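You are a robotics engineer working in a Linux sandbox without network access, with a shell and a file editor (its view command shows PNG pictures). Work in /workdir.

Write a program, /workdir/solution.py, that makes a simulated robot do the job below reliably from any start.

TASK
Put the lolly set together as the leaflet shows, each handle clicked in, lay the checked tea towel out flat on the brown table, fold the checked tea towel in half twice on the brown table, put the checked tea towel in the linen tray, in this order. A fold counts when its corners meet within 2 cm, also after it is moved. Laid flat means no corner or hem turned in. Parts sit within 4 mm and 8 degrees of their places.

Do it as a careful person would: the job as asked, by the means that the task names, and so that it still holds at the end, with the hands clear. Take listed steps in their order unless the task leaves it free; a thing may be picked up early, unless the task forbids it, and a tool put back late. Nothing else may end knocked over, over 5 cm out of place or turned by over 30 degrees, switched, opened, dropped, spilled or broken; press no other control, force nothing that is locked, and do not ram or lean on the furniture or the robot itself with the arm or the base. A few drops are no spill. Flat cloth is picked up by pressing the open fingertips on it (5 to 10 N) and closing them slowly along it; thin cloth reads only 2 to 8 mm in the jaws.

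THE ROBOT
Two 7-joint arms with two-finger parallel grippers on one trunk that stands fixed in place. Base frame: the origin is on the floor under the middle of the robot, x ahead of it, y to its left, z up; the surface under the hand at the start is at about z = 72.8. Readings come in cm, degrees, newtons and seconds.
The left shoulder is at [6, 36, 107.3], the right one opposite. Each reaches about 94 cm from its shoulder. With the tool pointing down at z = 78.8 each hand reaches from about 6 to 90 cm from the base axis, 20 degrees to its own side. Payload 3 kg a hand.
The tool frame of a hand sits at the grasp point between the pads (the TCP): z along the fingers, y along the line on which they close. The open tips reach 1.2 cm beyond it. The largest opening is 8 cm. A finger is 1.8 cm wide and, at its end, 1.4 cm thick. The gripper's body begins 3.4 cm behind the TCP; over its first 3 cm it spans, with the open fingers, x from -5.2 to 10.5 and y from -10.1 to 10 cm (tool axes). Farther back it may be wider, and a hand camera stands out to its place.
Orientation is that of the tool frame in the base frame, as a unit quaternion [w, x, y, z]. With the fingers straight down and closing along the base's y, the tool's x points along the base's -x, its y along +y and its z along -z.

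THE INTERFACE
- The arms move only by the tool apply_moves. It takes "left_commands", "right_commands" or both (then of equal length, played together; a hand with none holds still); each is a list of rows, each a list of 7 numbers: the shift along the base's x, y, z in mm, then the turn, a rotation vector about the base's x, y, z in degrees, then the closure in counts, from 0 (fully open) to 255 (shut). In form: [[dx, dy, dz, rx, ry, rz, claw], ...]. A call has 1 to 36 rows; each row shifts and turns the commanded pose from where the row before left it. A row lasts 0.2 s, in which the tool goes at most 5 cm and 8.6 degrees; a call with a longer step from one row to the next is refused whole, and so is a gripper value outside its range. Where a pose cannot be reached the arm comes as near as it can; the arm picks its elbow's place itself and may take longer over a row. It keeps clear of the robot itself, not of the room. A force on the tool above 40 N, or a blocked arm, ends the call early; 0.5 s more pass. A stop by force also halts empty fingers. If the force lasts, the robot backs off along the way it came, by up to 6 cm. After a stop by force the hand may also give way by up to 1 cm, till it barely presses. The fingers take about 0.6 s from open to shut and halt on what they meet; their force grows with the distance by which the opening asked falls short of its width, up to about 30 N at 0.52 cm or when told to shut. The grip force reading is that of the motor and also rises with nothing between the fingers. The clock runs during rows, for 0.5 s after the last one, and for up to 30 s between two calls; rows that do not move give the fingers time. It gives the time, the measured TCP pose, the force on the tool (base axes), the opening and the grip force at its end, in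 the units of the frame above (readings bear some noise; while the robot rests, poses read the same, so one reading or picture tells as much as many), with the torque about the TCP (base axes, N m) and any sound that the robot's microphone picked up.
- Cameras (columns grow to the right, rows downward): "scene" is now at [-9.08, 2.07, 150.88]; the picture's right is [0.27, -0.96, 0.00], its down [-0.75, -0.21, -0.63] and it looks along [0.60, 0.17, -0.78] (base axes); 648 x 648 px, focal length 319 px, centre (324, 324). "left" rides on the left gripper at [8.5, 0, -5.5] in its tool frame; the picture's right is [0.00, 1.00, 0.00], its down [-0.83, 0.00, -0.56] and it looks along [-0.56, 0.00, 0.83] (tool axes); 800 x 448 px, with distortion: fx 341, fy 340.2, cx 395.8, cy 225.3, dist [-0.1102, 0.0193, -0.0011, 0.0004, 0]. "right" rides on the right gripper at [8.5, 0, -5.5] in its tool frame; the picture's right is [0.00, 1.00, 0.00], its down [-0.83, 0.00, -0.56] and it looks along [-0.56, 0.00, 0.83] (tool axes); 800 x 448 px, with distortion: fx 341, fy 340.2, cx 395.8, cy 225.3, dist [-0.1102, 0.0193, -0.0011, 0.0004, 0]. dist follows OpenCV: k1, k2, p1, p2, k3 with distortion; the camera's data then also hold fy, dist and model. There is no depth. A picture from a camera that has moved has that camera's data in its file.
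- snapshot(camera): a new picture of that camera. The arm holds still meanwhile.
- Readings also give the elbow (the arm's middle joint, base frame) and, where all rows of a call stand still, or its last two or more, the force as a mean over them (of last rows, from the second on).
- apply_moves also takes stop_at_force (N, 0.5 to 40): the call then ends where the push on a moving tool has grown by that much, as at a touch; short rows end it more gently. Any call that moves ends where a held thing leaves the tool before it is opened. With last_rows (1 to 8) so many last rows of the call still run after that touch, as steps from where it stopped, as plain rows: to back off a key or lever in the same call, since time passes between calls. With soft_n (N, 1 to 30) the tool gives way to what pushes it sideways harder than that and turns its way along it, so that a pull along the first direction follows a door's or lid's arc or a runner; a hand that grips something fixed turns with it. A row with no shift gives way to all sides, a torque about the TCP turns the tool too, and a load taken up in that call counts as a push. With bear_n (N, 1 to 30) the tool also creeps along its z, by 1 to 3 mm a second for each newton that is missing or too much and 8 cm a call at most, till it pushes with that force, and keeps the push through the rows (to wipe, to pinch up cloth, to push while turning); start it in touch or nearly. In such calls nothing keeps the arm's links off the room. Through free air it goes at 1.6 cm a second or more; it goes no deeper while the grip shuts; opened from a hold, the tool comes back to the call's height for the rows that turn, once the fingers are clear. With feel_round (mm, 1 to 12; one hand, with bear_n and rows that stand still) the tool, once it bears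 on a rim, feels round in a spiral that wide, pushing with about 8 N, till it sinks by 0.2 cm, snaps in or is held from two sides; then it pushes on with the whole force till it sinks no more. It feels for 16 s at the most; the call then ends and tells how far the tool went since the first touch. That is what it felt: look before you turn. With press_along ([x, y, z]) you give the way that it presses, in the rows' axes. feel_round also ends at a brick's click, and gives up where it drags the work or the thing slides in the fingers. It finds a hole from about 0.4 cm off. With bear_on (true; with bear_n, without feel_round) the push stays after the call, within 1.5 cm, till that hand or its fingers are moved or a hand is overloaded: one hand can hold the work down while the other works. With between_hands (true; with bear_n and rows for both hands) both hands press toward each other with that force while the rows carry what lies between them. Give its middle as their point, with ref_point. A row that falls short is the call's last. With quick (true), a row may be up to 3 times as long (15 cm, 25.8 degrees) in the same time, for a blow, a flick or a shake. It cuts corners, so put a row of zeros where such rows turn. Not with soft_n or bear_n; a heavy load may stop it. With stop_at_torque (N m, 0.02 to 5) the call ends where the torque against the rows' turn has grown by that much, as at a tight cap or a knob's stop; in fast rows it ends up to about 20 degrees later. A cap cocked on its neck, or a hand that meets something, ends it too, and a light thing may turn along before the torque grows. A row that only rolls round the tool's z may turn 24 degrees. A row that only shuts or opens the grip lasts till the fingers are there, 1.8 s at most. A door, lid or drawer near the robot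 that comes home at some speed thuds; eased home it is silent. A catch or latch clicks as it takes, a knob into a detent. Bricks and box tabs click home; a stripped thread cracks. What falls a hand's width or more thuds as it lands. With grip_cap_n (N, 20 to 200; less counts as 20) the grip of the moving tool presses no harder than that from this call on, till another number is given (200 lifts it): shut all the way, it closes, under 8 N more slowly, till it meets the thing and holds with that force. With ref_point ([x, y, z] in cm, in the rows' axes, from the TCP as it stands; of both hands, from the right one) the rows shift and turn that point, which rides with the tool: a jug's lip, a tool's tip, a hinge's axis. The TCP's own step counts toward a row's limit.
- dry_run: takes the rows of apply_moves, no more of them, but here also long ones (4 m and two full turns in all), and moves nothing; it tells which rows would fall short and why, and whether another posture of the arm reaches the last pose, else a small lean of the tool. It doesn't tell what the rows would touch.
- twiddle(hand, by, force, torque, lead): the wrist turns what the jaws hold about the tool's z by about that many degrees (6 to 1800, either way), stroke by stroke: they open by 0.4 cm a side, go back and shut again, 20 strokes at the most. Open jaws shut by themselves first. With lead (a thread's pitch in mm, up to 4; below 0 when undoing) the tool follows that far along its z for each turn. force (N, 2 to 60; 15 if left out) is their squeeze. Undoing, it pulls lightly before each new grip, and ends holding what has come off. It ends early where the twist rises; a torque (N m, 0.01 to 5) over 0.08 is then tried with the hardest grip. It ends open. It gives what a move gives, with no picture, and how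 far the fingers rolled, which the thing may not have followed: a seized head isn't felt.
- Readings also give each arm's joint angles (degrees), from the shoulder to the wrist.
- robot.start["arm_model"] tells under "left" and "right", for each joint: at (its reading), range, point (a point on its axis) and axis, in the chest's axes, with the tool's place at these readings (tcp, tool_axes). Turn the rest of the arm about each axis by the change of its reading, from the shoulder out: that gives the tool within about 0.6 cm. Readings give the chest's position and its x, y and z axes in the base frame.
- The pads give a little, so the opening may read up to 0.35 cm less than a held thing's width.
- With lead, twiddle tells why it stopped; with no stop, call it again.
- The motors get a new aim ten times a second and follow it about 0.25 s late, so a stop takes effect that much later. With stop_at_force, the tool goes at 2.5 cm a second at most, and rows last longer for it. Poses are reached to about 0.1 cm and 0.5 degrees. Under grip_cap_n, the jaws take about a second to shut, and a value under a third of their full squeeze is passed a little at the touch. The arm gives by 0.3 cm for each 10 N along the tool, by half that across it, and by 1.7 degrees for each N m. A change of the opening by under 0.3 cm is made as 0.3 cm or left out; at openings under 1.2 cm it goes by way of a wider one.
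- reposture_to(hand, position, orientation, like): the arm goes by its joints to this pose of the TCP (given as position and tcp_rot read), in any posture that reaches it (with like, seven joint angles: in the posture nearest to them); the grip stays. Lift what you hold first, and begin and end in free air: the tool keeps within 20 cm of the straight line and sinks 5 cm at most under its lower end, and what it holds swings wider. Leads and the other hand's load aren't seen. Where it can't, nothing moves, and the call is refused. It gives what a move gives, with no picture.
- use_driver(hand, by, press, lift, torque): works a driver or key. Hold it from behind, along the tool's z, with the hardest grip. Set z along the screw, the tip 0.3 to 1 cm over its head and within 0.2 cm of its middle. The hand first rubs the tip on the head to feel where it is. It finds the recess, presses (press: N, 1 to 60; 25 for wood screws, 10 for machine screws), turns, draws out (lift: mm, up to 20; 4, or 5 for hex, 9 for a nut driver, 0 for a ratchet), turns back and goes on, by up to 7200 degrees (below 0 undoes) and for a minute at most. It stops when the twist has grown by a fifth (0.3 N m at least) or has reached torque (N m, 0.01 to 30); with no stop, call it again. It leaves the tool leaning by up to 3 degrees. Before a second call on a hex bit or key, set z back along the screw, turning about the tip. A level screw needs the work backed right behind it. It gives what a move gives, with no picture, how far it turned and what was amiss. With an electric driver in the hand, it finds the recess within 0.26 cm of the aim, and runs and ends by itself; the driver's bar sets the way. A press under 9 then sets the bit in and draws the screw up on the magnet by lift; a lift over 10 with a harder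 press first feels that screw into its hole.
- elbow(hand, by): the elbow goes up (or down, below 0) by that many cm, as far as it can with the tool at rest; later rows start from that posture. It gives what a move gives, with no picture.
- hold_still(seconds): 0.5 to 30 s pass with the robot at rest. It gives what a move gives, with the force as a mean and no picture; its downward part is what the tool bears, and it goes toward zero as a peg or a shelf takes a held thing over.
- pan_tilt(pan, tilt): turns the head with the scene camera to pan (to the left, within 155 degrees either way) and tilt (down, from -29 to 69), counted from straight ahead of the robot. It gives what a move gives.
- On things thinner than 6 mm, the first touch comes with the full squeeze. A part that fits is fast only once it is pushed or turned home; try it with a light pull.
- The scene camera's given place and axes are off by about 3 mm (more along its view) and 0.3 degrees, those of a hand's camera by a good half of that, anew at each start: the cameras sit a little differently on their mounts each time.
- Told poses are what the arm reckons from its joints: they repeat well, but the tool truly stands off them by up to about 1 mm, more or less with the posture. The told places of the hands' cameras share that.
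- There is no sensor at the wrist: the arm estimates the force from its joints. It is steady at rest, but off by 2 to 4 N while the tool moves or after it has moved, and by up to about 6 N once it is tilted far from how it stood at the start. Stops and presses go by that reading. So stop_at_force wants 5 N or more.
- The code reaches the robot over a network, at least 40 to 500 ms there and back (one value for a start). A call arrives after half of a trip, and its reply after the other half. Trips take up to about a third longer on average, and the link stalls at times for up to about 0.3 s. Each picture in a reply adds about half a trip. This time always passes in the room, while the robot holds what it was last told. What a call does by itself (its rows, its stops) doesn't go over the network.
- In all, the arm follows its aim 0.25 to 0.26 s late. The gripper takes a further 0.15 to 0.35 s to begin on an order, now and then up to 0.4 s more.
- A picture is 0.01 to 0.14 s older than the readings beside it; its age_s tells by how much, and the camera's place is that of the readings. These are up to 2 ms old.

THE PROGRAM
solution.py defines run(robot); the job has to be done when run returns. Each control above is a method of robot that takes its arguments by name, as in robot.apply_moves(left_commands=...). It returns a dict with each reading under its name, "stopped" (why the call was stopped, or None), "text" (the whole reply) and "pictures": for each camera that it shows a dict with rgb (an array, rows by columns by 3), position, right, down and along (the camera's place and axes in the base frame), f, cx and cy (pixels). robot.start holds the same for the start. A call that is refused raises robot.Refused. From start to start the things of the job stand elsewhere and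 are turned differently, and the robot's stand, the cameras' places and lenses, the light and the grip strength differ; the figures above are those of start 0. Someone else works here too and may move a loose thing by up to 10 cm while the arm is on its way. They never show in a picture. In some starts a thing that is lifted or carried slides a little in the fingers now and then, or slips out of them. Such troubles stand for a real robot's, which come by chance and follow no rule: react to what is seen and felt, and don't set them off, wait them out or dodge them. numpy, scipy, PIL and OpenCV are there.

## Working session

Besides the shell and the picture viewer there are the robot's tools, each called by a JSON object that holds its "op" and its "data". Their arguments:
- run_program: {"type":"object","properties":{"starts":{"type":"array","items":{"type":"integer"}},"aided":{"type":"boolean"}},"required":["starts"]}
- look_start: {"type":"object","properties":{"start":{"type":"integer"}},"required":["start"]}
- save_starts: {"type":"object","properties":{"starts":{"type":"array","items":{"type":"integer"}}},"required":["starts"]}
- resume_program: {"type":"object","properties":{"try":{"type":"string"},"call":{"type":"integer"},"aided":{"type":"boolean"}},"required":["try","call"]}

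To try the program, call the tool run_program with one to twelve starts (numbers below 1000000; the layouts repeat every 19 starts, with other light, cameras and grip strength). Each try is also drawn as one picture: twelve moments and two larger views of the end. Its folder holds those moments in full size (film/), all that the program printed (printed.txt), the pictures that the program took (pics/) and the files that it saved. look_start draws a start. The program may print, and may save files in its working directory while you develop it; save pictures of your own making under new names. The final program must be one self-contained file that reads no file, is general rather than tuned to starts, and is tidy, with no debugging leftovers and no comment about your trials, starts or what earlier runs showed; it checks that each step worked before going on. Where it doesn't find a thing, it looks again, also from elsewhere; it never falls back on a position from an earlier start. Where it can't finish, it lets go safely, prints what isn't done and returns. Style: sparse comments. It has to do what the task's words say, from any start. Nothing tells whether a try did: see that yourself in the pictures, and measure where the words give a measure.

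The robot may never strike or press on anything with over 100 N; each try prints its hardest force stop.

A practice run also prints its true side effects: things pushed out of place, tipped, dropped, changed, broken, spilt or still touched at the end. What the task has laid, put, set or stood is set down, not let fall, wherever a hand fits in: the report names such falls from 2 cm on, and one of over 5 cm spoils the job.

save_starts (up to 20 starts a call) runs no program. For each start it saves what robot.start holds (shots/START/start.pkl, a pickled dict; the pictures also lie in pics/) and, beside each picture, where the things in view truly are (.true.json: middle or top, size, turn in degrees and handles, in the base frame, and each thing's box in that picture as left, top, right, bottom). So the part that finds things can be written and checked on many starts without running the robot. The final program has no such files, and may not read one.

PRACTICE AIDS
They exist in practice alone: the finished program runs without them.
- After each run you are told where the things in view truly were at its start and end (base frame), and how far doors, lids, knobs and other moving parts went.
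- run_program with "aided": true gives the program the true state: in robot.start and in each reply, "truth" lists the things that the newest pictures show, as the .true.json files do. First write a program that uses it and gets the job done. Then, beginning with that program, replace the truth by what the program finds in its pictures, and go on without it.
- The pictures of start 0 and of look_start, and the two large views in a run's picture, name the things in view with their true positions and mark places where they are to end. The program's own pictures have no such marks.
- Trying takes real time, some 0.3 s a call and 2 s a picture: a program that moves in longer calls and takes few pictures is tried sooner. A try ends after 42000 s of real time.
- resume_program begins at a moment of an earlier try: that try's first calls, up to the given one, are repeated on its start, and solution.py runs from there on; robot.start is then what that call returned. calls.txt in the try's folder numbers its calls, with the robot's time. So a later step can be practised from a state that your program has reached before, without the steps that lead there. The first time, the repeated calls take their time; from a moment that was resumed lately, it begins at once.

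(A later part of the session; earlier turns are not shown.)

```bash
cd /workdir; cat src/22_lolly.py
```

```text
# ---------------------------------------------------------------- the lolly set

class Assembly:
    """The right hand picks each part, the left holds it while the right takes it anew, the right sets it in."""

    def __init__(self, room):
        self.room, self.rig = room, room.rig
        self.misses = []

    def run(self):
        troubled = False
        for _ in range(24):
            try:
                if troubled:
                    self.recover()
                troubled, pictures = False, self.survey()
                if self.straighten(pictures):
                    continue
                if len(self.room.seated) == len(SEATS) and not self.make_room():
                    return
                for index in range(len(SEATS)):
                    if index not in self.room.seated:
                        self.fill(index)
            except Failure as trouble:
                print(f"Lolly set: {trouble}; looking again.")
                log("TROUBLE", trouble)  #D
                troubled = True
        raise Failure("the lolly set is not complete")

    def seat(self, index):
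        return self.room.stand.pose @ SEATS[index][1]

    def survey(self):
        room, pictures = self.room, []
        for across, distance, yaws in ((-31, 50, (45, 0, -45)), (-8, 46, (60, 15)), (-45, 42, (20, -25)), (-31, 40, (75, -70))):
            pictures += room.look_at("right", apply(room.table.pose, [24, across, 0]), distance, yaws)
            if not room.felt:
                room.feel_table(pictures)
            self.take_stock(pictures)
            log("stock", list(room.seated), " ".join(f"{t.shape.name[0]}{np.round(t.middle[:2], 1)}{angle_between(t.pose[:3, 2], Z):.0f}{'L' * t.leaning}" for t in [room.stand, room.block] + room.loose if t), room.z)  #D
            dump(room, f"room{CALLS[0]}.pkl")  #D
            if room.stand and len(room.loose) + len(room.seated) == len(SEATS):
                break
        if room.stand is None:
            raise Failure("the lolly stand was not found")
        return pictures

    def take_stock(self, pictures):
        room = self.room
        if room.stand and fit(room.stand, [(p, hiders(p, room.things())) for p in pictures], (0.6, 0.6, 0, 0, 0, 3)) < 0.6:
            room.stand = None
        room.block, room.loose, room.seated = None, [], {}
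        room.stand = room.stand or find(STAND, pictures, room.table, room.things())
        if room.stand is None:
            return
        room.stand.pose[2, 3] = room.z
        room.block = find(BLOCK, pictures, room.table, room.things())
        expected = [Thing(shape, self.seat(k)) for k, (shape, _) in enumerate(SEATS)]
        for index in reversed(range(len(SEATS))):
            if coverage(expected[index], pictures, room.things()) > 0.55:
                room.seated[index] = expected[index]
        for index in reversed(range(len(SEATS))):
            part = None if index in room.seated else find(SEATS[index][0], pictures, room.table, room.things())
            if part:
                room.loose.append(part)

    def straighten(self, pictures):
        """Sets a mould upright that leans in its hole; tells whether there was one."""
        room, rig = self.room, self.rig
        for index, part in room.seated.items():
            if part.shape is HANDLE or part.shape is MOULD and index + 3 not in room.seated:
                seen = Thing(part.shape, part.pose)
                fit(seen, [(p, hiders(p, room.things(part))) for p in pictures], (0, 0, 0, 5, 8, 0),
                    frame(at_height(part.middle, room.z + 4), part.pose[:3, :3]), (8, 5, 3))
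                log("  lean", index, gap(seen.pose, part.pose)[1])  #D
                grasp = SETTINGS[part.shape][0]
                setting = self.setting_pose(index, grasp.pose, grasp.width + 1.6)
                if gap(seen.pose, part.pose)[1] > 5.5 and setting:
                    rig.asked["right"] = grasp.width + (3.6 if part.shape is HANDLE else 2.2)
                    room.travel({"right": shifted(setting[0], 6 * Z)}, {"right": setting[1]})
                    if rig.probe("right", shifted(setting[0], 0.3 * Z), 0.5, 8):
                        raise Failure(f"the fingers met something on the way to a {part.shape.name}")
                    rig.grip("right", grasp.opening)
                    self.close_on("right", part, grasp)
                    self.let_go("right", 1.0)
                    return True
        return False

    def make_room(self):
        """Slides the finished set aside if it stands where the towel is to lie; tells whether it did."""
        room, rig, stand = self.room, self.rig, self.room.stand
        load = [stand, *room.seated.values()]
        sheet, lane = Thing(SHEET, room.towel_site(load)), Thing(LANE, room.rim_site(load))
        rim = stand.skin[np.abs(STAND.skin[:, 2] - 1) < 0.45]
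        now = min(sheet.distance(rim).min(), lane.distance(rim).min() + 3)
        log("room", now)  #D
        if now > 9:
            return False
        others = [t for t in room.things() if t not in load]
        points, moves = skin_of(others), []
        for x, y, turn in itertools.product(range(-30, 21, 2), range(-40, 1, 2), (0, 12, -12, 24, -24)):
            pose = frame(stand.pose[:3, 3] + [x, y, 0], rot(Z, turn) @ stand.pose[:3, :3])
            there = apply(pose @ inverse(stand.pose), rim)
            free = min(sheet.distance(there).min(), lane.distance(there).min() + 3, 12)
            if free > now + 2 and room.rim_distance(there).min() > 2.5:
                cost = np.hypot(x, y) + abs(turn) / 5 - 4 * free
                moves += [(cost, blend(stand.pose, pose, 0.5), pose), (cost + 3, shifted(pose, [-0.2 * x, -0.8 * y, 0]), pose)]
        plans = sorted((plan for g in SHIFTS[STAND] for plan in self.pick_plans("right", stand, [g])), key=lambda plan: plan[0])
        for _, bend, pose in sorted(moves, key=lambda move: move[0]):
            steps = [blend(a, b, share) @ inverse(stand.pose) for a, b in ((stand.pose, bend), (bend, pose))
                     for share in np.linspace(0.2, 1, 5)]
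            if min(clearance(others, apply(step, rim)) for step in steps) < min(1.2, clearance(others, rim)):
                continue
            for plan in plans:
                tools = [step @ stand.pose @ plan[3].pose for step in steps]
                joints, slack = rig.arms["right"].solve(tools + [backed(tools[-1], 9)], plan[4])
                if slack.min() > 6 and all(min(clearance(hand_parts(t, OPEN), points), room.arm_room("right", q, points)) > 0.6
                                           for t, q in zip(tools, joints)):
                    self.take(*plan[1:])
                    hold = room.carried.pop("right")[1]
                    log("slide stand", stand.middle, pose[:3, 3], gap(pose, stand.pose))  #D
                    rig.move("right", [shifted(p @ hold, 0.1 * Z) for p in (stand.pose, bend, pose)], speed=0.8, turn=2.0)
                    stand.pose = rig.pose("right") @ inverse(hold)
                    self.reseat()
                    self.let_go("right", 1.4)
                    return True
        return False

    def fill(self, index):
        shape = SEATS[index][0]
        settings = [g for g in SETTINGS[shape] if self.setting_pose(index, g.pose, g.width)]
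        if not settings:
            raise Failure(f"the place of a {shape.name} is out of reach")
        relays = [Grasp(r.pose, r.width, r.cost + self.next_grasp(r, settings)[0]) for r in RELAYS[shape]]
        parts = [part for part in self.room.loose if part.shape is shape]
        plans = [plan for part in parts for plan in self.pick_plans("right", part, PICKS[shape], relays)]
        if min((plan[0] for plan in plans), default=np.inf) > 1.0 + 0.5 * (shape is not HANDLE):
            shifts = [plan for part in parts for hand in HANDS for plan in self.pick_plans(hand, part, SHIFTS[shape])]
            if not shifts:
                raise Failure(f"no {shape.name} is within reach")
            self.pick(*min(shifts, key=lambda plan: plan[0])[1:])
            raise Failure(f"a {shape.name} has to be put down where there is more room")
        log("fill", index, "cost", min(plans, key=lambda plan: plan[0])[0])  #D
        self.pick(*min(plans, key=lambda plan: plan[0])[1:])
        self.hand_over("right", relays)
        self.hand_over("left", settings)
        self.insert(index)

    @staticmethod
    def next_grasp(held, choices):
        """The best grasp for the second hand beside the first, with its cost."""
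        best = (np.inf, None)
        for grasp in sorted(choices, key=lambda g: g.cost):
            if grasp.cost >= best[0]:
                break
            cost = grasp.cost + tightness(hand_gap(held.pose, held.width, grasp.pose, grasp.width), 1.0)
            if cost < best[0]:
                best = cost, grasp
        return best

    def pick_plans(self, hand, part, choices, relays=None):
        room, arm = self.room, self.rig.arms[hand]
        picks = [g for g in choices if (part.pose @ g.pose)[2, 2] < (-0.6 if relays else -0.45)]
        tools = [self.pick_pose(part, g) for g in picks]
        if not picks:
            return []
        joints, slack = arm.solve(tools)
        slack = np.minimum(slack, arm.solve([backed(t, 10) for t in tools], joints)[1])
        points, plans = room.obstacles(part), []
        costs = [g.cost + max(20 - s, 0) / 30 + 0.4 * sum(np.less(gap(tool, miss), (1.5, 20)).all() for miss in self.misses)
                 for g, s, tool in zip(picks, slack, tools)]
        for k in np.argsort(costs):
            if slack[k] < 4 or any(plan[0] <= costs[k] for plan in plans):
                continue
            parts = [p for back in (0, 3, 6, 10) for p in hand_parts(backed(tools[k], back), picks[k].opening)]
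            free = min(clearance(parts, points), parts[2].lowest - room.z, room.arm_room(hand, joints[k], points))
            if gap(tools[k], part.pose @ picks[k].pose)[0] > 0.9 or free > 0 and clearance(parts, part.skin) < 0.15:
                continue
            cost = costs[k] + tightness(free, 1.2) + 0.5 * (clearance(parts, room.heap) < 0)
            if np.isfinite(cost) and relays:
                cost += self.next_grasp(picks[k], relays)[0]
            if np.isfinite(cost):
                plans.append((cost, hand, part, picks[k], joints[k]))
        return plans

    def pick_pose(self, part, grasp):
        tool = part.pose @ grasp.pose
        lowest = min(f.lowest for f in fingers(tool, grasp.opening))
        return shifted(tool, max(0.0, self.room.z + 0.15 - lowest) * Z)

    def take(self, hand, part, grasp, joints):
        room, rig = self.room, self.rig
        log("  pick", hand, part.middle, grasp.pose[:3, 3], grasp.pose[:3, 2], grasp.width)  #D
        rig.asked[hand] = grasp.opening
        self.misses.append(self.pick_pose(part, grasp))
        room.travel({hand: backed(self.pick_pose(part, grasp), 10), OTHER[hand]: room.home(OTHER[hand])}, {hand: joints})
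        planned = part.middle
        for back in (2.5, 0.0):
            picture = rig.look(hand)
            share = fit(part, [(picture, hiders(picture, room.things()))],
                        (0.4, 0.4, 0.2, 5, 5, 5) if part.leaning else (0.6, 0.6, 0.03, 0, 0, 6), reaches=(14, 8, 4, 3))
            log("  pick look", round(share, 2), part.middle - planned)  #D
            if share < 0.45 or norm(planned - part.middle) > 0.9:
                raise Failure(f"a {part.shape.name} is not where it was")
            tool = backed(self.pick_pose(part, grasp), back)
            rig.probe(hand, tool, 0.5, 8)
            if not rig.is_at(hand, tool, 0.4):
                raise Failure(f"the fingers met something on the way to a {part.shape.name}")
        self.close_on(hand, part, grasp)
        self.misses.pop()

    def pick(self, hand, part, grasp, joints):
        room, rig = self.room, self.rig
        self.take(hand, part, grasp, joints)
        room.loose.remove(part)
        if clearance([room.stand], part.skin) < 0.5:
            # The stand's sides are open, and a part may reach under its top.
            points = skin_of(room.solids(hand, rig.pose(hand)))
            away = max((2.5 * heading(a) for a in range(0, 360, 20)), key=lambda by: clearance(room.things(), points + by))
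            room.go({hand: shifted(rig.pose(hand), away + 0.1 * Z)}, speed=0.6)
        room.go({hand: shifted(rig.pose(hand), 2 * Z)}, speed=1.0)

    def close_on(self, hand, part, grasp):
        width = self.rig.grip(hand, 0.0)
        log("  closed", hand, width, grasp.width, self.rig.force(hand))  #D
        if not max(grasp.width - 0.5, 0.05) < width < grasp.span + 0.4:
            self.rig.grip(hand, grasp.opening)
            raise Failure(f"the {hand} hand did not get hold of a {part.shape.name}")
        self.room.carried[hand] = part.shape, inverse(part.pose) @ self.rig.pose(hand)

    def watch(self, hand, pictures):
        """Finds how the part truly sits in the hand, where it may have slid or turned."""
        room, rig = self.room, self.rig
        shape, hold = room.carried[hand]
        tool = pictures[0].tool
        views = [(p, hiders(p, room.things()) + hand_parts(rig.pose(OTHER[p.camera]), rig.opening(OTHER[p.camera])))
                 for p in pictures]
        note('watch', hand=hand, shape=shape.name, hold=hold, n=len(pictures), poses={h: rig.pose(h) for h in HANDS}, openings={h: rig.opening(h) for h in HANDS}, things=[(t.shape.name, t.pose) for t in room.things()])  #D
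        fits = []
        for x, z, turn in itertools.product((0, 0.7, -0.7), (0, 0.7, -0.5), (0, 18, -18)):
            part = Thing(shape, tool @ twist([x, 0, z, 0, turn, 0]) @ inverse(hold))
            share = fit(part, views, (0.3, 0.08, 0.3, 1.5, 6, 1.5), tool, (14, 8, 5, 3), shape is MOULD)
            length = sum(match_outline(part, picture, 3, others)[3] for picture, others in views)
            fits.append(((share - 0.15) * length * (1 - np.dot(gap(part.pose @ hold, tool), (1 / 8, 1 / 80))), share, part))
            if fits[0][1] > 0.72:
                break
        _, top, best = max(fits, key=lambda f: f[0])
        if top < 0.4:
            raise Failure(f"the {shape.name} is not to be seen in the {hand} hand")
        slip = inverse(tool) @ best.pose @ hold  #D
        log("  watch", hand, round(top, 2), slip[:3, 3], rotvec(slip[:3, :3]))  #D
        room.carried[hand] = shape, inverse(best.pose) @ tool
        return best

    def meeting(self, giver, shape, holds):
        """A pose of the part, low over the middle of the table, at which both hands reach their holds with ease."""
        room, rig = self.room, self.rig
        spots, rim, free = room.free_spots((44, 78), (-26, 24))
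        ground = (0.45 * np.maximum(20 - rim, 0) + 0.35 * np.maximum(8 - free, 0) + 0.05 * norm(spots[:, :2] - [56, 0])
                  + 0.05 * norm((spots - rig.place(giver))[:, :2]))
        left, right = holds["left"][:3, 2], holds["right"][:3, 2]
        level = aim((0, 0, 0), -Z, Y)[:3, :3] @ aim((0, 0, 0), right + left + 1e-3, right - left)[:3, :3].T
        body = skin_of([p for h in HANDS for back in (0, 5, 10) for p in hand_parts(backed(holds[h], back), 5.0)])
        body = 1.5 * np.unique(np.round((np.vstack([body, shape.skin]) - shape.middle) / 1.5), axis=0)
        relief, poses, costs = room.relief(), [], []
        for yaw, pitch, roll in itertools.product((0, 20, -20, 40, -40), (0, 18, -18, 36), (0, 15, -15)):
            R = rot(Z, yaw) @ rot(Y, -pitch) @ rot(X, roll) @ level
            low = (body @ R.T)[body @ R[2] < 9]
            heights = (relief(spots[:, None] + low) - low[:, 2]).max(1)
            here = ground + heights + 0.02 * (abs(yaw) + abs(pitch) + abs(roll))
            for _ in range(5):
                k = here.argmin()
                poses.append(frame(spots[k] + heights[k] * Z - R @ shape.middle, R))
                costs.append(here[k])
                here[norm(spots - spots[k]) < 9] = np.inf
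        costs, joints, withdrawn = np.array(costs), {}, {}
        for hand in HANDS:
            tools = [pose @ holds[hand] for pose in poses]
            joints[hand], slack = rig.arms[hand].solve(tools)
            withdrawn[hand], spare = rig.arms[hand].solve([backed(t, 13) for t in tools], joints[hand])
            slack = np.minimum(slack, spare)
            costs += np.where(slack < 8, np.inf, 0.3 * np.maximum(22 - slack, 0))
            costs += 0.01 * np.abs(joints[hand] - rig.joints(hand)).max(1)
        points = room.obstacles()
        for k in np.argsort(costs)[:np.isfinite(costs).sum()]:
            chosen = {h: joints[h][k] for h in HANDS}
            if min(room.room_between(chosen), *(room.arm_room(h, q[h][k], points) for h in HANDS for q in (joints, withdrawn))) > 2:
                return poses[k], chosen
        raise Failure("the hands find no place to meet")

    def hand_over(self, giver, choices):
        room, rig, taker = self.room, self.rig, OTHER[giver]
        shape, hold = room.carried[giver]
        _, grasp = self.next_grasp(Grasp(hold, rig.opening(giver), 0), choices)
        if grasp is None:
            raise Failure(f"the {shape.name} leaves no room for the {taker} hand")
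        pose, joints = self.meeting(giver, shape, {giver: hold, taker: grasp.pose})
        log("  meet", giver, round(_, 2), apply(pose, shape.middle) - room.z * Z, "rim", round(room.rim_distance(pose[None, :3, 3])[0]), grasp.pose[:3, 3], grasp.pose[:3, 2])  #D
        rig.asked[taker] = grasp.opening
        room.travel({giver: pose @ hold, taker: backed(pose @ grasp.pose, 13)}, joints)
        room.go({taker: backed(pose @ grasp.pose, 6)}, speed=2.0)
        part = self.watch(giver, [rig.look(giver), rig.look(taker)])
        tool = part.pose @ grasp.pose
        if hand_gap(rig.pose(giver), rig.opening(giver), tool, grasp.width) < 0.05:
            raise Failure(f"the {shape.name} has slid too far in the {giver} hand")
        room.go({taker: backed(tool, 2)}, speed=2.0, settle=0)
        if rig.probe(taker, tool, 0.5, 8) and not rig.is_at(taker, tool, 0.3):
            raise Failure(f"the {taker} hand met something on the way to the {shape.name}")
        self.close_on(taker, part, grasp)
        rig.grip(giver, rig.opening(giver) + 2 * JAW_ROOM)
        del room.carried[giver]
        room.go({giver: backed(rig.pose(giver), 13)}, speed=2.5)

    def setting_pose(self, index, hold, width):
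        """The easiest tool pose, with its joints, that puts a part held in this way in its seat."""
        room, arm = self.room, self.rig.arms["right"]
        tools = [self.seat(index) @ turn @ hold for turn in symmetries(SEATS[index][0])]
        joints, slack = arm.solve(tools)
        slack = np.minimum(slack, arm.solve([shifted(t, 9 * Z) for t in tools], joints)[1])
        points, costs = room.obstacles(room.seated.get(index)), []
        for tool, q, s in zip(tools, joints, slack):
            free = min(room.hand_room(hand_parts(tool, width + 1.0), points), room.arm_room("right", q, points))
            costs.append(np.inf if s < 3 else tightness(free, 0.8) + max(25 - s, 0) / 20
                         + np.abs(q - self.rig.joints("right")).max() / 600)
        k = int(np.argmin(costs))
        return (tools[k], joints[k]) if np.isfinite(costs[k]) else None

    def follow_stand(self, picture, others):
        room, before = self.room, self.room.stand.pose
        views = [(picture, hiders(picture, room.things() + others))]
        share = fit(room.stand, views, (0.4, 0.4, 0, 0, 0, 2), reaches=(12, 6, 4, 3))
        log("  stand", round(share, 2), room.stand.pose[:3, 3] - before[:3, 3], gap(room.stand.pose, before)[1])  #D
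        if share < 0.45:
            raise Failure("the stand is not where it was")
        self.reseat()

    def reseat(self):
        for index, part in self.room.seated.items():
            part.pose = self.seat(index)

    def insert(self, index):
        room, rig = self.room, self.rig
        shape, hold = room.carried["right"]
        setting = self.setting_pose(index, hold, rig.opening("right"))
        if setting is None:
            raise Failure(f"the {shape.name} cannot be set in as it is held")
        turn = inverse(self.seat(index)) @ setting[0] @ inverse(hold)

        def goal(height):
            return shifted(self.seat(index) @ turn @ room.carried["right"][1], height * Z)

        room.travel({"right": goal(DEPTHS[shape] + 2.2), "left": room.home("left")}, {"right": setting[1]})
        for height in (DEPTHS[shape] + 0.9, DEPTHS[shape] + 0.4):
            picture = rig.look("right")
            self.follow_stand(picture, [self.watch("right", [picture])])
            room.go({"right": goal(height)}, speed=1.0)
        blocked = rig.probe("right", goal(0.4), 0.5, 8) and not rig.is_at("right", goal(0.4), 0.6)
        log("  in", rig.place("right") - goal(0)[:3, 3], rig.force("right"), blocked)  #D
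        if blocked:
            rig.send({"right": [rig.row("right")] * 2}, bear_n=8, feel_round=5, press_along=[0, 0, -1])
            log("  felt", rig.place("right") - goal(0)[:3, 3], extra(rig))  #D
            if rig.place("right")[2] > goal(DEPTHS[shape] - 1.2)[2, 3]:
                raise Failure(f"the {shape.name} does not go into its place")
        if shape is HANDLE:
            self.click(goal(0))
        elif not rig.probe("right", goal(-1.0), 0.12, 7) or abs(rig.place("right")[2] - goal(0)[2, 3]) > 0.55:
            raise Failure(f"the {shape.name} does not sit in its place")
        log("  home", rig.place("right") - goal(0)[:3, 3], rig.force("right"), extra(rig)[:12])  #D
        self.let_go("right", 1.0)
        room.seated[index] = Thing(shape, self.seat(index))

    def click(self, home):
        rig = self.rig
        for force in (28, 34):
            if rig.place("right")[2] > home[2, 3] + 0.6 and not rig.heard("snap", "click"):
                rig.send({"right": [rig.row("right")] * 2}, bear_n=force - 4, feel_round=4, press_along=[0, 0, -1])
                log("  felt plug", rig.place("right") - home[:3, 3], extra(rig))  #D
            if not rig.heard("snap", "click"):
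                rig.move("right", shifted(rig.pose("right"), -2.8 * Z), speed=0.12, stop_at_force=force)
            if rig.heard("snap", "click"):
                return
        raise Failure("a handle did not click in")

    def let_go(self, hand, by):
        self.rig.grip(hand, min(self.rig.opening(hand) + by, OPEN))
        self.room.carried.pop(hand, None)
        self.room.go({hand: backed(self.rig.pose(hand), 9)}, speed=2.0)

    def put_down(self, hand):
        """Sets the part in a hand on a free place of the table, as nearly at rest as the hold allows."""
        room, rig = self.room, self.rig
        shape, hold = room.carried[hand]
        stances = []
        for rest, turn, share in itertools.product(shape.rests, symmetries(shape), np.linspace(0, 1, 7)):
            tool = rest @ turn @ hold
            tilt = share * angle_between(tool[:3, 2], -Z)
            tool = frame(R=rot(np.cross(tool[:3, 2], -Z), tilt)) @ tool
            part = Thing(shape, tool @ inverse(hold))
            tool = shifted(tool, -at_height(part.middle, part.lowest))
            *tips, body = hand_parts(tool, rig.opening(hand) + 1.0)
            if min(body.lowest - 0.8, *(tip.lowest + 0.3 for tip in tips)) > 0 and tool[2, 2] < -0.45:
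                stances.append((tilt + 20 * tool[2, 2], tool))
        stance = min(stances, key=lambda s: s[0], default=(0, down(TIP * Z)))[1]
        spots, rim, free = room.free_spots((38, 70), (-58, 12))
        worth = np.minimum(free, 13) + np.minimum(rim, 9) - 0.05 * norm(spots[:, :2] - [52, -25])
        worth -= np.maximum(norm((spots - rig.arms[hand].shoulder)[:, :2]) - 70, 0)
        tools = [frame(spot, rot(Z, yaw)) @ stance for spot in spots[np.argsort(-worth)[:60:4]] for yaw in range(0, 360, 20)]
        joints, slack = rig.arms[hand].solve(tools)
        points = room.obstacles()
        costs = np.array([tightness(clearance(hand_parts(t, OPEN), points), 3.0) for t in tools]) + np.arange(len(tools)) / 200
        for k in np.argsort(costs + np.maximum(25 - slack, 0) / 20 + (np.abs(joints - rig.joints(hand)).max(1) / 120) ** 2):
            if slack[k] > 4 and np.isfinite(costs[k]) and room.arm_room(hand, joints[k], points) > 1:
                room.travel({hand: shifted(tools[k], 3 * Z), OTHER[hand]: room.home(OTHER[hand])}, {hand: joints[k]})
                rig.probe(hand, shifted(tools[k], -1.0 * Z), 0.3, 6)
                log("  put down", hand, tools[k][:3, 3], rig.place(hand), tools[k][:3, 2])  #D
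                return self.let_go(hand, 4.0)
        raise Failure(f"there is no room to put the {shape.name} down")

    def recover(self):
        room, rig = self.room, self.rig
        rig.rest()
        holders = [hand for hand in room.carried if rig.opening(hand) > 0.06][:1]
        room.carried = {hand: room.carried[hand] for hand in holders}
        for hand in set(HANDS) - set(holders):
            if rig.asked[hand] == 0:
                rig.grip(hand, rig.opening(hand) + 2 * JAW_ROOM)
            rig.move(hand, backed(rig.pose(hand), 8), speed=2.0)
        for hand in holders:
            if room.hand_room(room.solids(hand, rig.pose(hand)), room.obstacles()) < 1:
                rig.move(hand, shifted(rig.pose(hand), 5 * Z), speed=1.5)
            self.put_down(hand)
        room.park()
        room.find_furniture()


def tightness(room, enough):
    return np.inf if room < 0.12 else 2 * max(1 - room / enough, 0) ** 2
```

```bash
cd /workdir; cat src/18_room.py src/05_rig.py
```

```text
class Room:
    """What stands where, and moves of the arms that keep clear of it."""

    def __init__(self, rig):
        self.rig = rig
        self.table = self.rim = self.tray = self.leaflet = self.stand = self.block = None
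        self.loose, self.seated, self.carried = [], {}, {}
        self.heap, self.felt = np.zeros((0, 3)), False

    @property
    def z(self):
        return TABLE_HEIGHT if self.table is None else self.table.pose[2, 3]

    def things(self, but=None):
        fixed = [self.tray, self.leaflet, self.stand, self.block]
        return [t for t in fixed + self.loose + list(self.seated.values()) if t is not None and t is not but]

    def obstacles(self, but=None):
        return np.vstack([np.zeros((1, 3))] + [t.skin for t in self.things(but)])

    def hand_room(self, parts, points):
        return min(clearance(parts, points), *(p.lowest - self.z for p in parts))

    def arm_room(self, hand, joints, points):
        balls = self.rig.arms[hand].balls(joints)[0]
        high = points[points[:, 2] > balls[:, 2].min() - ARM_RADIUS - 4]
        return norm(balls[:, None] - high).min(initial=balls[:, 2].min() - self.z) - ARM_RADIUS

    def room_between(self, joints):
        """Distance from each arm to the other arm and hand."""
        balls = {h: self.rig.arms[h].balls(joints[h])[0] for h in HANDS}
        room = norm(balls["left"][:, None] - balls["right"]).min() - 2 * ARM_RADIUS
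        for hand in HANDS:
            body = Thing(GRIPPER, self.rig.arms[hand].tool_at(joints[hand]))
            room = min(room, body.distance(balls[OTHER[hand]]).min() - ARM_RADIUS)
        return room

    def solids(self, hand, tool):
        parts = hand_parts(tool, self.rig.asked[hand])
        if hand in self.carried:
            shape, hold = self.carried[hand]
            parts.append(Thing(shape, tool @ inverse(hold)))
        return parts

    def raised(self, pose, level):
        return shifted(pose, max(0.0, self.z + level - pose[2, 3]) * Z)

    def ways(self, hand, start, goal):
        """Ways from one pose with its joints to another, which rise over what stands between.

        The tool turns as evenly turning joints would turn it. With a part in the hand, the ways that
        keep it low and far from the table's rim come first.
        """
        arm, relief, shares = self.rig.arms[hand], self.relief(), np.linspace(0, 1, 41)
        poses = np.array(arm.path(start[1], goal[1], start[0], goal[0], shares))
        solids = self.solids(hand, np.eye(4))
        cloud = np.unique(skin_of(solids).round(), axis=0) @ poses[:, :3, :3].transpose(0, 2, 1)
        tracks, (a, b), found = [poses[:, :3, 3]], poses[[0, -1], :3, 3], []
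        if hand in self.carried:
            for bulge, (early, late) in itertools.product((0, 7, -7, 14, -14, 21, -21), ((0, 1), (0, 0.5), (0.5, 1))):
                s = ramp(shares, early, late)[:, None]
                tracks.append(a + s * (b - a) + bulge * np.sin(np.pi * s) * unit(np.cross(b - a, Z)))
        for track, spare in itertools.product(tracks, (0, 8, 18)):
            points = track[:, None] + cloud
            lift = (self.z + relief(points) - points[..., 2]).max(1) + spare + 1.5 * (hand not in self.carried) * np.sin(np.pi * shares)
            lift = ndimage.maximum_filter1d(np.maximum(lift, 0), 3)
            track = track + (lift - 50 * np.abs(shares[:, None] - shares)).max(1, keepdims=True) * Z
            load = track + poses[:, :3, :3] @ solids[-1].middle
            risk = load[:, 2] + (0.7 * np.maximum(18 - self.rim_distance(load), 0) if hand in self.carried else 0)
            found.append((risk.max() + risk.mean() + 0.04 * norm(np.diff(load, axis=0)).sum() + 0.1 * spare, track))
        steps = np.clip(np.arange(-4, len(shares) + 4), 0, len(shares) - 1)
        for _, track in sorted(found, key=lambda way: way[0]):
            way = poses[steps]
            way[:, :3, 3] = np.vstack([np.linspace(a, track[0], 5)[:-1], track, np.linspace(track[-1], b, 5)[1:]])
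            joints, slack = arm.solve(way, start[1] + shares[steps, None] * (goal[1] - start[1]), 12)
            if slack.min() >= 0:
                yield way, joints

    def mutual_room(self, now, ways):
        room = 3.0
        for k in range(1, len(next(iter(ways.values()))[0]), 2):
            tools, joints = ({h: ways[h][part][k] if h in ways else now[h][part] for h in HANDS} for part in (0, 1))
            room = min(room, self.room_between(joints))
            if gap(*tools.values())[0] < 40:
                room = clearance(self.solids("left", tools["left"]), skin_of(self.solids("right", tools["right"])), room)
        return room

    def route(self, now, goals):
        """The first ways to the goals on which the arms have room, and that room."""
        points, chosen, least = self.obstacles(), {}, np.inf
        for hand in sorted(goals, key=lambda h: h not in self.carried):
            best = -np.inf, None
            for way in itertools.islice(self.ways(hand, now[hand], goals[hand]), 30):
                rooms = np.array([self.arm_room(hand, joints, points) for joints in way[1]])
                room = min(rooms[:7].min() + max(1.0, 1.5 - rooms[0]), rooms[7:-6].min(), rooms[-6:].min() + 1.0)
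                if room > best[0] and len(chosen) + 1 == len(goals):
                    room = min(room, self.mutual_room(now, {**chosen, hand: way}))
                if room > best[0] + 0.2:
                    best = room, way
                if room > 1.2:
                    break
            if best[1] is None:
                return best
            least, chosen[hand] = min(least, best[0]), best[1]
        return least, chosen

    def travel(self, goals, seeds=None):
        """Takes the hands to their goals, one after the other if need be."""
        rig, best, stops = self.rig, (-np.inf, []), {}
        for hand, goal in goals.items():
            (joints,), (slack,) = rig.arms[hand].solve(goal, (seeds or {}).get(hand))
            if slack < 0:
                raise Failure(f"a goal is out of the {hand} arm's reach")
            if not rig.is_at(hand, goal, 0.2):
                stops[hand] = goal, joints
        homes = {h: (self.home(h), rig.arms[h].solve(self.home(h))[0][0]) for h in stops if h not in self.carried}
        orders = [[stops] if stops else []]
        if len(stops) == 2:
            orders += [[{a: stops[a]}, {b: stops[b]}] for a, b in OTHER.items()]
            orders += [[{b: homes[b]}, {a: stops[a]}, {b: stops[b]}] for a, b in OTHER.items() if b in homes]
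        elif homes:
            orders.append([homes, stops])
        for posture, order in itertools.product((rig.joints, lambda h: rig.arms[h].solve(rig.pose(h))[0][0]), orders):
            now, legs, room = {h: (rig.pose(h), posture(h)) for h in HANDS}, [], np.inf
            for leg in order:
                free, ways = self.route(now, leg)
                now, legs, room = {**now, **leg}, legs + [ways], min(room, free)
            if room > best[0] + 0.3:
                best = room, legs
            if room > 1.0:
                break
        log("travel", list(goals), round(best[0], 1), [list(w) for w in best[1]]) if best[0] < 1.2 or len(best[1]) > 1 else 0  #D
        if best[0] < 0.3:
            raise Failure("there is no clear way for the arms")
        for ways in best[1]:
            [log("    high", h, *(round(f([self.solids(h, t)[-1].middle[2] - self.z for t in ways[h][0]]), 1) for f in (np.mean, np.max))) for h in ways if h in self.carried]  #D
            self.check(rig.swing(ways, 2.5 if set(ways) & set(self.carried) else 4.6), {h: way[0][-1] for h, way in ways.items()})

    def go(self, goals, **options):
        if not all(self.rig.is_at(h, goal, 0.05) for h, goal in goals.items()):
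            stopped = self.rig.move_both(goals, **options)
            if not stopped and not all(self.rig.is_at(h, goal, 0.3) for h, goal in goals.items()):
                stopped = self.rig.move_both(goals)
            self.check(stopped, goals)

    def check(self, stopped, goals):
        if stopped:
            raise Failure(f"a move was stopped: {stopped}")
        if not all(self.rig.is_at(h, goal, 0.6) for h, goal in goals.items()):
            log(self.rig.state["text"])  #D
            raise Failure("a hand did not get to its goal")

    def home(self, hand):
        return down([42, 50 * SIDE[hand], self.z + 48], 0, 20)

    def park(self, hands=HANDS):
        rig = self.rig
        for _ in range(4):
            with contextlib.suppress(Failure):
                return self.travel({h: self.home(h) for h in hands})
            log("PARK escape")  #D
            rig.move_both({h: [shifted(rig.pose(h), 4 * Z + out * unit(self.home(h)[:3, 3] - rig.place(h))) for out in (0, 7)]
                           for h in hands}, speed=1.5)
        raise Failure("the arms do not get clear")

    def vantage(self, hand, target, distance, yaw, lean=-12):
        """The reachable pose nearest to the wished one from which a hand's camera looks at the target."""
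        poses, costs = [], []
        for turn, tilt, scale in itertools.product((0, 20, -20, 45, -45), (0, 12, -12, 24, -24, 40), (1, 0.8, 1.2)):
            tool = down((0, 0, 0), yaw + turn, lean + tilt)
            camera = tool @ self.rig.mounts[hand]
            poses.append(shifted(tool, target - scale * distance * camera[:3, 2] - camera[:3, 3]))
            costs.append(abs(turn) + abs(tilt) + 60 * abs(scale - 1))
        joints, slack = self.rig.arms[hand].solve(poses)
        points = self.obstacles()
        for k in np.argsort(costs + 2 * np.maximum(22 - slack, 0)):
            if slack[k] > 3 and min(self.hand_room(hand_parts(poses[k], OPEN), points),
                                    self.arm_room(hand, joints[k], points),
                                    self.room_between({hand: joints[k], OTHER[hand]: self.rig.joints(OTHER[hand])})) > 2.5:
                return poses[k]
        return None

    def look_at(self, hand, target, distance, yaws, lean=-12):
        pictures = []
        for yaw in yaws:
            pose = self.vantage(hand, target, distance, yaw, lean)
            if pose is not None:
                self.travel({hand: pose})
                pictures.append(self.rig.look(hand))
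        return pictures

    def hidden(self, picture):
        """Pixels in which the robot or a thing hides the table."""
        rig, things = self.rig, hiders(picture, self.things(self.tray))
        arms = np.zeros((picture.height, picture.width), np.uint8)
        for hand in set(HANDS) - {picture.camera}:
            things += hand_parts(rig.pose(hand), rig.opening(hand))
            for ball in [*rig.arms[hand].balls(rig.joints(hand))[0], *rig.arms[hand].housings(rig.joints(hand))]:
                Thing(BALL, frame(ball)).draw(picture, arms)
        return shadow(picture, things, 3) | (arms > 0)

    def towel_site(self, but=()):
        """The best place for the open towel, its long side across."""
        sites = np.array([frame((x, y, 0), rot(Z, turn)) for turn, x, y in
                          itertools.product(range(-9, 10, 3), np.arange(19, 27, 0.5), range(-8, 22))])
        corners = np.array([apply(site, CORNERS) for site in sites])
        points = apply(inverse(self.table.pose), np.vstack([t.skin for t in self.things() if t not in but]))
        points = points[points[:, 2] < 2]
        free = np.array([(np.abs(apply(inverse(site), points)) - CORNERS[0])[:, :2].max(1).min() for site in sites])
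        reach = np.max([self.rig.arms[h].span(apply(self.table.pose, corners[:, k])) for k, h in enumerate(HANDS)], 0)
        lacks = np.maximum([5 - free, 4.5 - corners[..., 0].min(1), (reach - 82) / 2], 0)
        k = np.argmin((lacks ** 2).sum(0) + 0.1 * reach)
        return self.table.pose @ sites[k]

    def rim_site(self, but=()):
        """The place on the table's rim, in front of the robot, behind which there is room for the towel folded once."""
        front = apply(inverse(self.table.pose), 15 * X)[1]
        sites = [self.table.pose @ frame((-1.2, front + left, 0)) for left in range(16)]
        points = skin_of(t for t in self.things() if t not in but)
        lacks = [max(4.5 - Thing(LANE, site).distance(points).min(), 0) for site in sites]
        cramps = [max(29 - self.elbow_room(site), 0) for site in sites]
        return sites[np.argmin(np.square(lacks) + np.square(cramps) + np.arange(16))]

    def elbow_room(self, site):
        return min(self.rig.arms[h].span(apply(site, [-3, 10.5 * SIDE[h], 0])) for h in HANDS)

    def calibrate_cameras(self):
        pictures = {h: [] for h in HANDS}
        for width in (5.0, 1.5):
            self.rig.grip(HANDS, width)
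            for hand in HANDS:
                pictures[hand].append(self.rig.look(hand))
        for hand in HANDS:
            error, share = calibrate_mount(pictures[hand])
            log("mount", error[:3, 3], share)  #D
            if share > 0.4:
                self.rig.mount_errors[hand] = error

    def find_furniture(self):
        for pan, tilt in ((0, 45), (15, 40), (-15, 50)):
            self.rig.turn_head(pan, tilt)
            picture = self.rig.look("scene")
            self.table = self.table or find_table(picture, self.z)
            if self.table:
                self.tray = self.tray or find_tray(picture, self.table)
                self.leaflet = self.leaflet or find_leaflet(picture, self.table)
                self.heap = find_heap(picture, self.table)
            if self.tray and self.leaflet:
                return
        if self.table is None:
            raise Failure("the table was not found")

    def feel_table(self, pictures):
        """Finds the table's height by a touch where the pictures show it bare."""
        plan, rig = Plan(self.table.pose, (0, 48), (-63, 10), 0.5), self.rig
        bare = np.max([plan.lay(p, colour_map(p, "brown")) for p in pictures], 0) > 0.5
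        bare &= np.max([plan.lay(p, colour_map(p, c)) for p in pictures for c in ("orange", "green", "blue")], 0) < 0.5
        taken = plan.points[morph(~bare, cv2.MORPH_OPEN, 1)]
        spots, rim, free = self.free_spots((40, 68), (-60, 10))
        free = np.min([free, cKDTree(taken).query(spots)[0], 2 * rim], 0)
        tools = [down(spots[k] + TIP * Z, yaw) for k in np.argsort(-free)[:12] for yaw in (0, 30, -30, 60, -60, 90)]
        points, rig.asked["right"] = np.vstack([self.obstacles(), taken + 6 * Z]), 1.5
        touch = max((tool for tool, slack in zip(tools, rig.arms["right"].solve([shifted(t, 16 * Z) for t in tools])[1])
                     if slack > 8), key=lambda tool: clearance(hand_parts(tool, 1.5), points), default=tools[0])
        self.travel({"right": shifted(touch, 16 * Z)})
        rig.move("right", shifted(touch, 2.5 * Z), speed=0.5, stop_at_force=8)
        if not rig.probe("right", shifted(touch, -2.5 * Z), 0.2, 6) or not rig.is_at("right", touch, 2.4):
            raise Failure("the table is not where it was seen")
        rise, self.felt = (rig.place("right")[2] - touch[2, 3]) * Z, True
        for thing in [self.table] + self.things():
            thing.pose = shifted(thing.pose, rise)
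        self.go({"right": shifted(touch, 16 * Z)})

    def rim_distance(self, points):
        local = apply(inverse(self.table.pose), points)
        return np.min([local[:, 0], 70 - local[:, 0], 64 - np.abs(local[:, 1])], 0)

    def free_spots(self, xs, ys):
        """Places on the table and the distance of each from its rim and from the nearest thing."""
        spots = Plan(frame(self.z * Z), xs, ys, 2.0).points.reshape(-1, 3)
        taken = cKDTree(np.vstack([self.obstacles(), self.heap])[:, :2])
        return spots, self.rim_distance(spots), taken.query(spots[:, :2])[0]

    def relief(self):
        """A function that tells how high over the table a hand has to keep at given points."""
        plan = Plan(frame(), (0, 140), (-130, 130), 1.0)
        heights = np.full(plan.points.shape[:2], 2.0, np.float32)
        points = np.vstack([self.obstacles() + 2 * Z, self.heap + 1.5 * Z])
        columns, rows = np.clip(plan.cells(points).round().astype(int), 0, (139, 259)).T
        np.maximum.at(heights, (rows, columns), points[:, 2] - self.z)
        heights = cv2.dilate(heights, disc(2))
        return lambda places: sample(heights, plan.cells(places), cv2.INTER_NEAREST)


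class Rig:
    """The robot, driven by absolute poses."""

    def __init__(self, robot):
        self.robot = robot
        self.state = robot.start
        self.arms = {h: Arm(robot.start, h) for h in HANDS}
        self.asked = {h: OPEN for h in HANDS}
        self.mounts = {h: inverse(self.pose(h)) @ self.shoot(h).told for h in HANDS}
        self.mount_errors = {h: np.eye(4) for h in HANDS}

    def pose(self, hand):
        return read_pose(self.state, hand)

    def place(self, hand):
        return np.array(self.state[hand + "_position"], float)

    def opening(self, hand):
        return float(self.state[hand + "_gripper_width"])

    def force(self, hand):
        return np.array(self.state[hand + "_wrist_force"], float)

    def heard(self, *sounds):
        return any(line.startswith("heard") and sound in line for line in self.state["text"].splitlines() for sound in sounds)

    def joints(self, hand):
        return np.array(self.state[hand + "_joint angles"], float)

    def shoot(self, camera):
        return Picture(self.robot.snapshot(camera=camera)["pictures"][camera], camera)

    def look(self, camera):
        picture = self.shoot(camera)
        if camera in HANDS:
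            picture.tool, picture.opening = picture.told @ inverse(self.mounts[camera]), self.opening(camera)
            picture.pose = picture.told @ self.mount_errors[camera]
        return picture

    def row(self, hand, shift=(0, 0, 0), turn=(0, 0, 0)):
        claw = float(np.clip(255 * (1 - self.asked[hand] / OPEN), 0, 255))
        return [*(10.0 * float(s) for s in shift), *map(float, turn), claw]

    def send(self, rows, **options):
        self.state = self.robot.apply_moves(**{h + "_commands": r for h, r in rows.items()}, **options)
        return self.state["stopped"]

    def play(self, tracks, widths=None, **options):
        """Runs through one pose a row for each hand, and one opening if given; returns why it stopped early, or None."""
        count = len(next(iter(tracks.values())))
        for first in range(0, count, 36):
            rows = {}
            for hand, track in tracks.items():
                now, rows[hand] = self.pose(hand), []
                for k, goal in enumerate(track[first:first + 36], first):
                    shift, turn = goal[:3, 3] - now[:3, 3], rotvec(goal[:3, :3] @ now[:3, :3].T)
                    share = 1 / max(1, norm(shift) / 4.95, norm(turn) / 8.55)
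                    self.asked[hand] = widths[k] if widths else self.asked[hand]
                    rows[hand].append(self.row(hand, shift * share, turn * share))
                    now = blend(now, goal, share)
            stopped = self.send(rows, **options)
            if stopped:
                return stopped
        return None

    def move_both(self, goals, speed=4.0, turn=8.0, settle=1, smooth=1, **options):
        """Straight moves through each hand's list of poses, in step with each other, averaged over `smooth` rows."""
        ways = {h: [self.pose(h)] + (g if isinstance(g, list) else [g]) for h, g in goals.items()}
        tracks = {h: [] for h in ways}
        for leg in range(len(next(iter(ways.values()))) - 1):
            spans = np.array([gap(way[leg], way[leg + 1]) for way in ways.values()])
            count = max(1, int(np.ceil((spans / [speed, turn]).max())))
            for hand, way in ways.items():
                tracks[hand] += [blend(way[leg], way[leg + 1], (k + 1) / count) for k in range(count)]
        for hand, way in ways.items():
            track = np.array(way[:1] * (smooth - 1) + tracks[hand] + way[-1:] * (settle + smooth - 1))
            tracks[hand] = [frame(track[k - smooth:k, :3, 3].mean(0), track[k - 1, :3, :3]) for k in range(smooth, len(track) + 1)]
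        return self.play(tracks, **options)

    def move(self, hand, goal, **options):
        return self.move_both({hand: goal}, **options)

    def probe(self, hand, goal, speed, force):
        """Moves toward the goal until something stops the hand twice at one place; tells whether it did."""
        for _ in range(6):
            before = self.place(hand)
            if not self.move(hand, goal, speed=speed, stop_at_force=force):
                return False
            if norm(self.place(hand) - before) < 0.15:
                break
            speed = min(speed, 0.16)
        return True

    def swing(self, ways, speed):
        """Follows each hand's poses, slowly where it sinks near the table, and ends in the posture of its last joints."""
        steps = np.array([[(*gap(a, b), (a[2, 3] - b[2, 3]) * (b[2, 3] < TABLE_HEIGHT + 16)) for a, b in zip(poses, poses[1:])]
                          for poses, _ in ways.values()])
        rows = np.concatenate([[0], np.cumsum((steps / [speed, 8.2, 1.5]).max((0, 2)) + 1e-6)])
        marks = np.interp(np.linspace(0, rows[-1], int(rows[-1]) + 2)[1:-1], rows, np.arange(len(rows)))
        stopped = self.play({h: [blend(*poses[int(m):int(m) + 2], m % 1) for m in marks] + [poses[-1]] * 2
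                             for h, (poses, _) in ways.items()})
        for hand, (poses, joints) in ways.items():
            drift = np.diff(self.arms[hand].balls([self.joints(hand), joints[-1]]), axis=0)[0]
            if not stopped and (norm(drift).max() > 9 or not self.is_at(hand, poses[-1])):
                if self.place(hand)[2] > TABLE_HEIGHT + 20:
                    self.reposture(hand, poses[-1], joints[-1])
                elif drift[3, 2] > 1:
                    self.state = self.robot.elbow(hand=hand, by=float(drift[3, 2]))
                    log("  elbow", hand, drift[3], np.diff(self.arms[hand].balls([self.joints(hand), joints[-1]]), axis=0)[0][3], gap(self.pose(hand), poses[-1]))  #D
        return stopped

    def is_at(self, hand, goal, within=0.5):
        shift, turn = gap(self.pose(hand), goal)
        return shift < within and turn < 6 * within

    def reposture(self, hand, goal, joints):
        x, y, z, w = Rotation.from_matrix(goal[:3, :3]).as_quat().tolist()
        try:
            self.state = self.robot.reposture_to(hand=hand, position=goal[:3, 3].tolist(),
                                                 orientation=[w, x, y, z], like=joints.tolist())
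        except self.robot.Refused:
            if not self.is_at(hand, goal):
                raise Failure(f"the {hand} arm finds no way to its goal") from None

    def grip(self, hands, width, wait=1, **options):
        hands = [hands] if isinstance(hands, str) else list(hands)
        for hand in hands:
            self.asked[hand] = width
        self.send({h: [self.row(h)] * (1 + wait) for h in hands}, **options)
        return self.opening(hands[0])

    def rest(self, seconds=0.5):
        self.state = self.robot.hold_still(seconds=seconds)

    def turn_head(self, pan, tilt):
        self.state = self.robot.pan_tilt(pan=float(pan), tilt=float(tilt))
```

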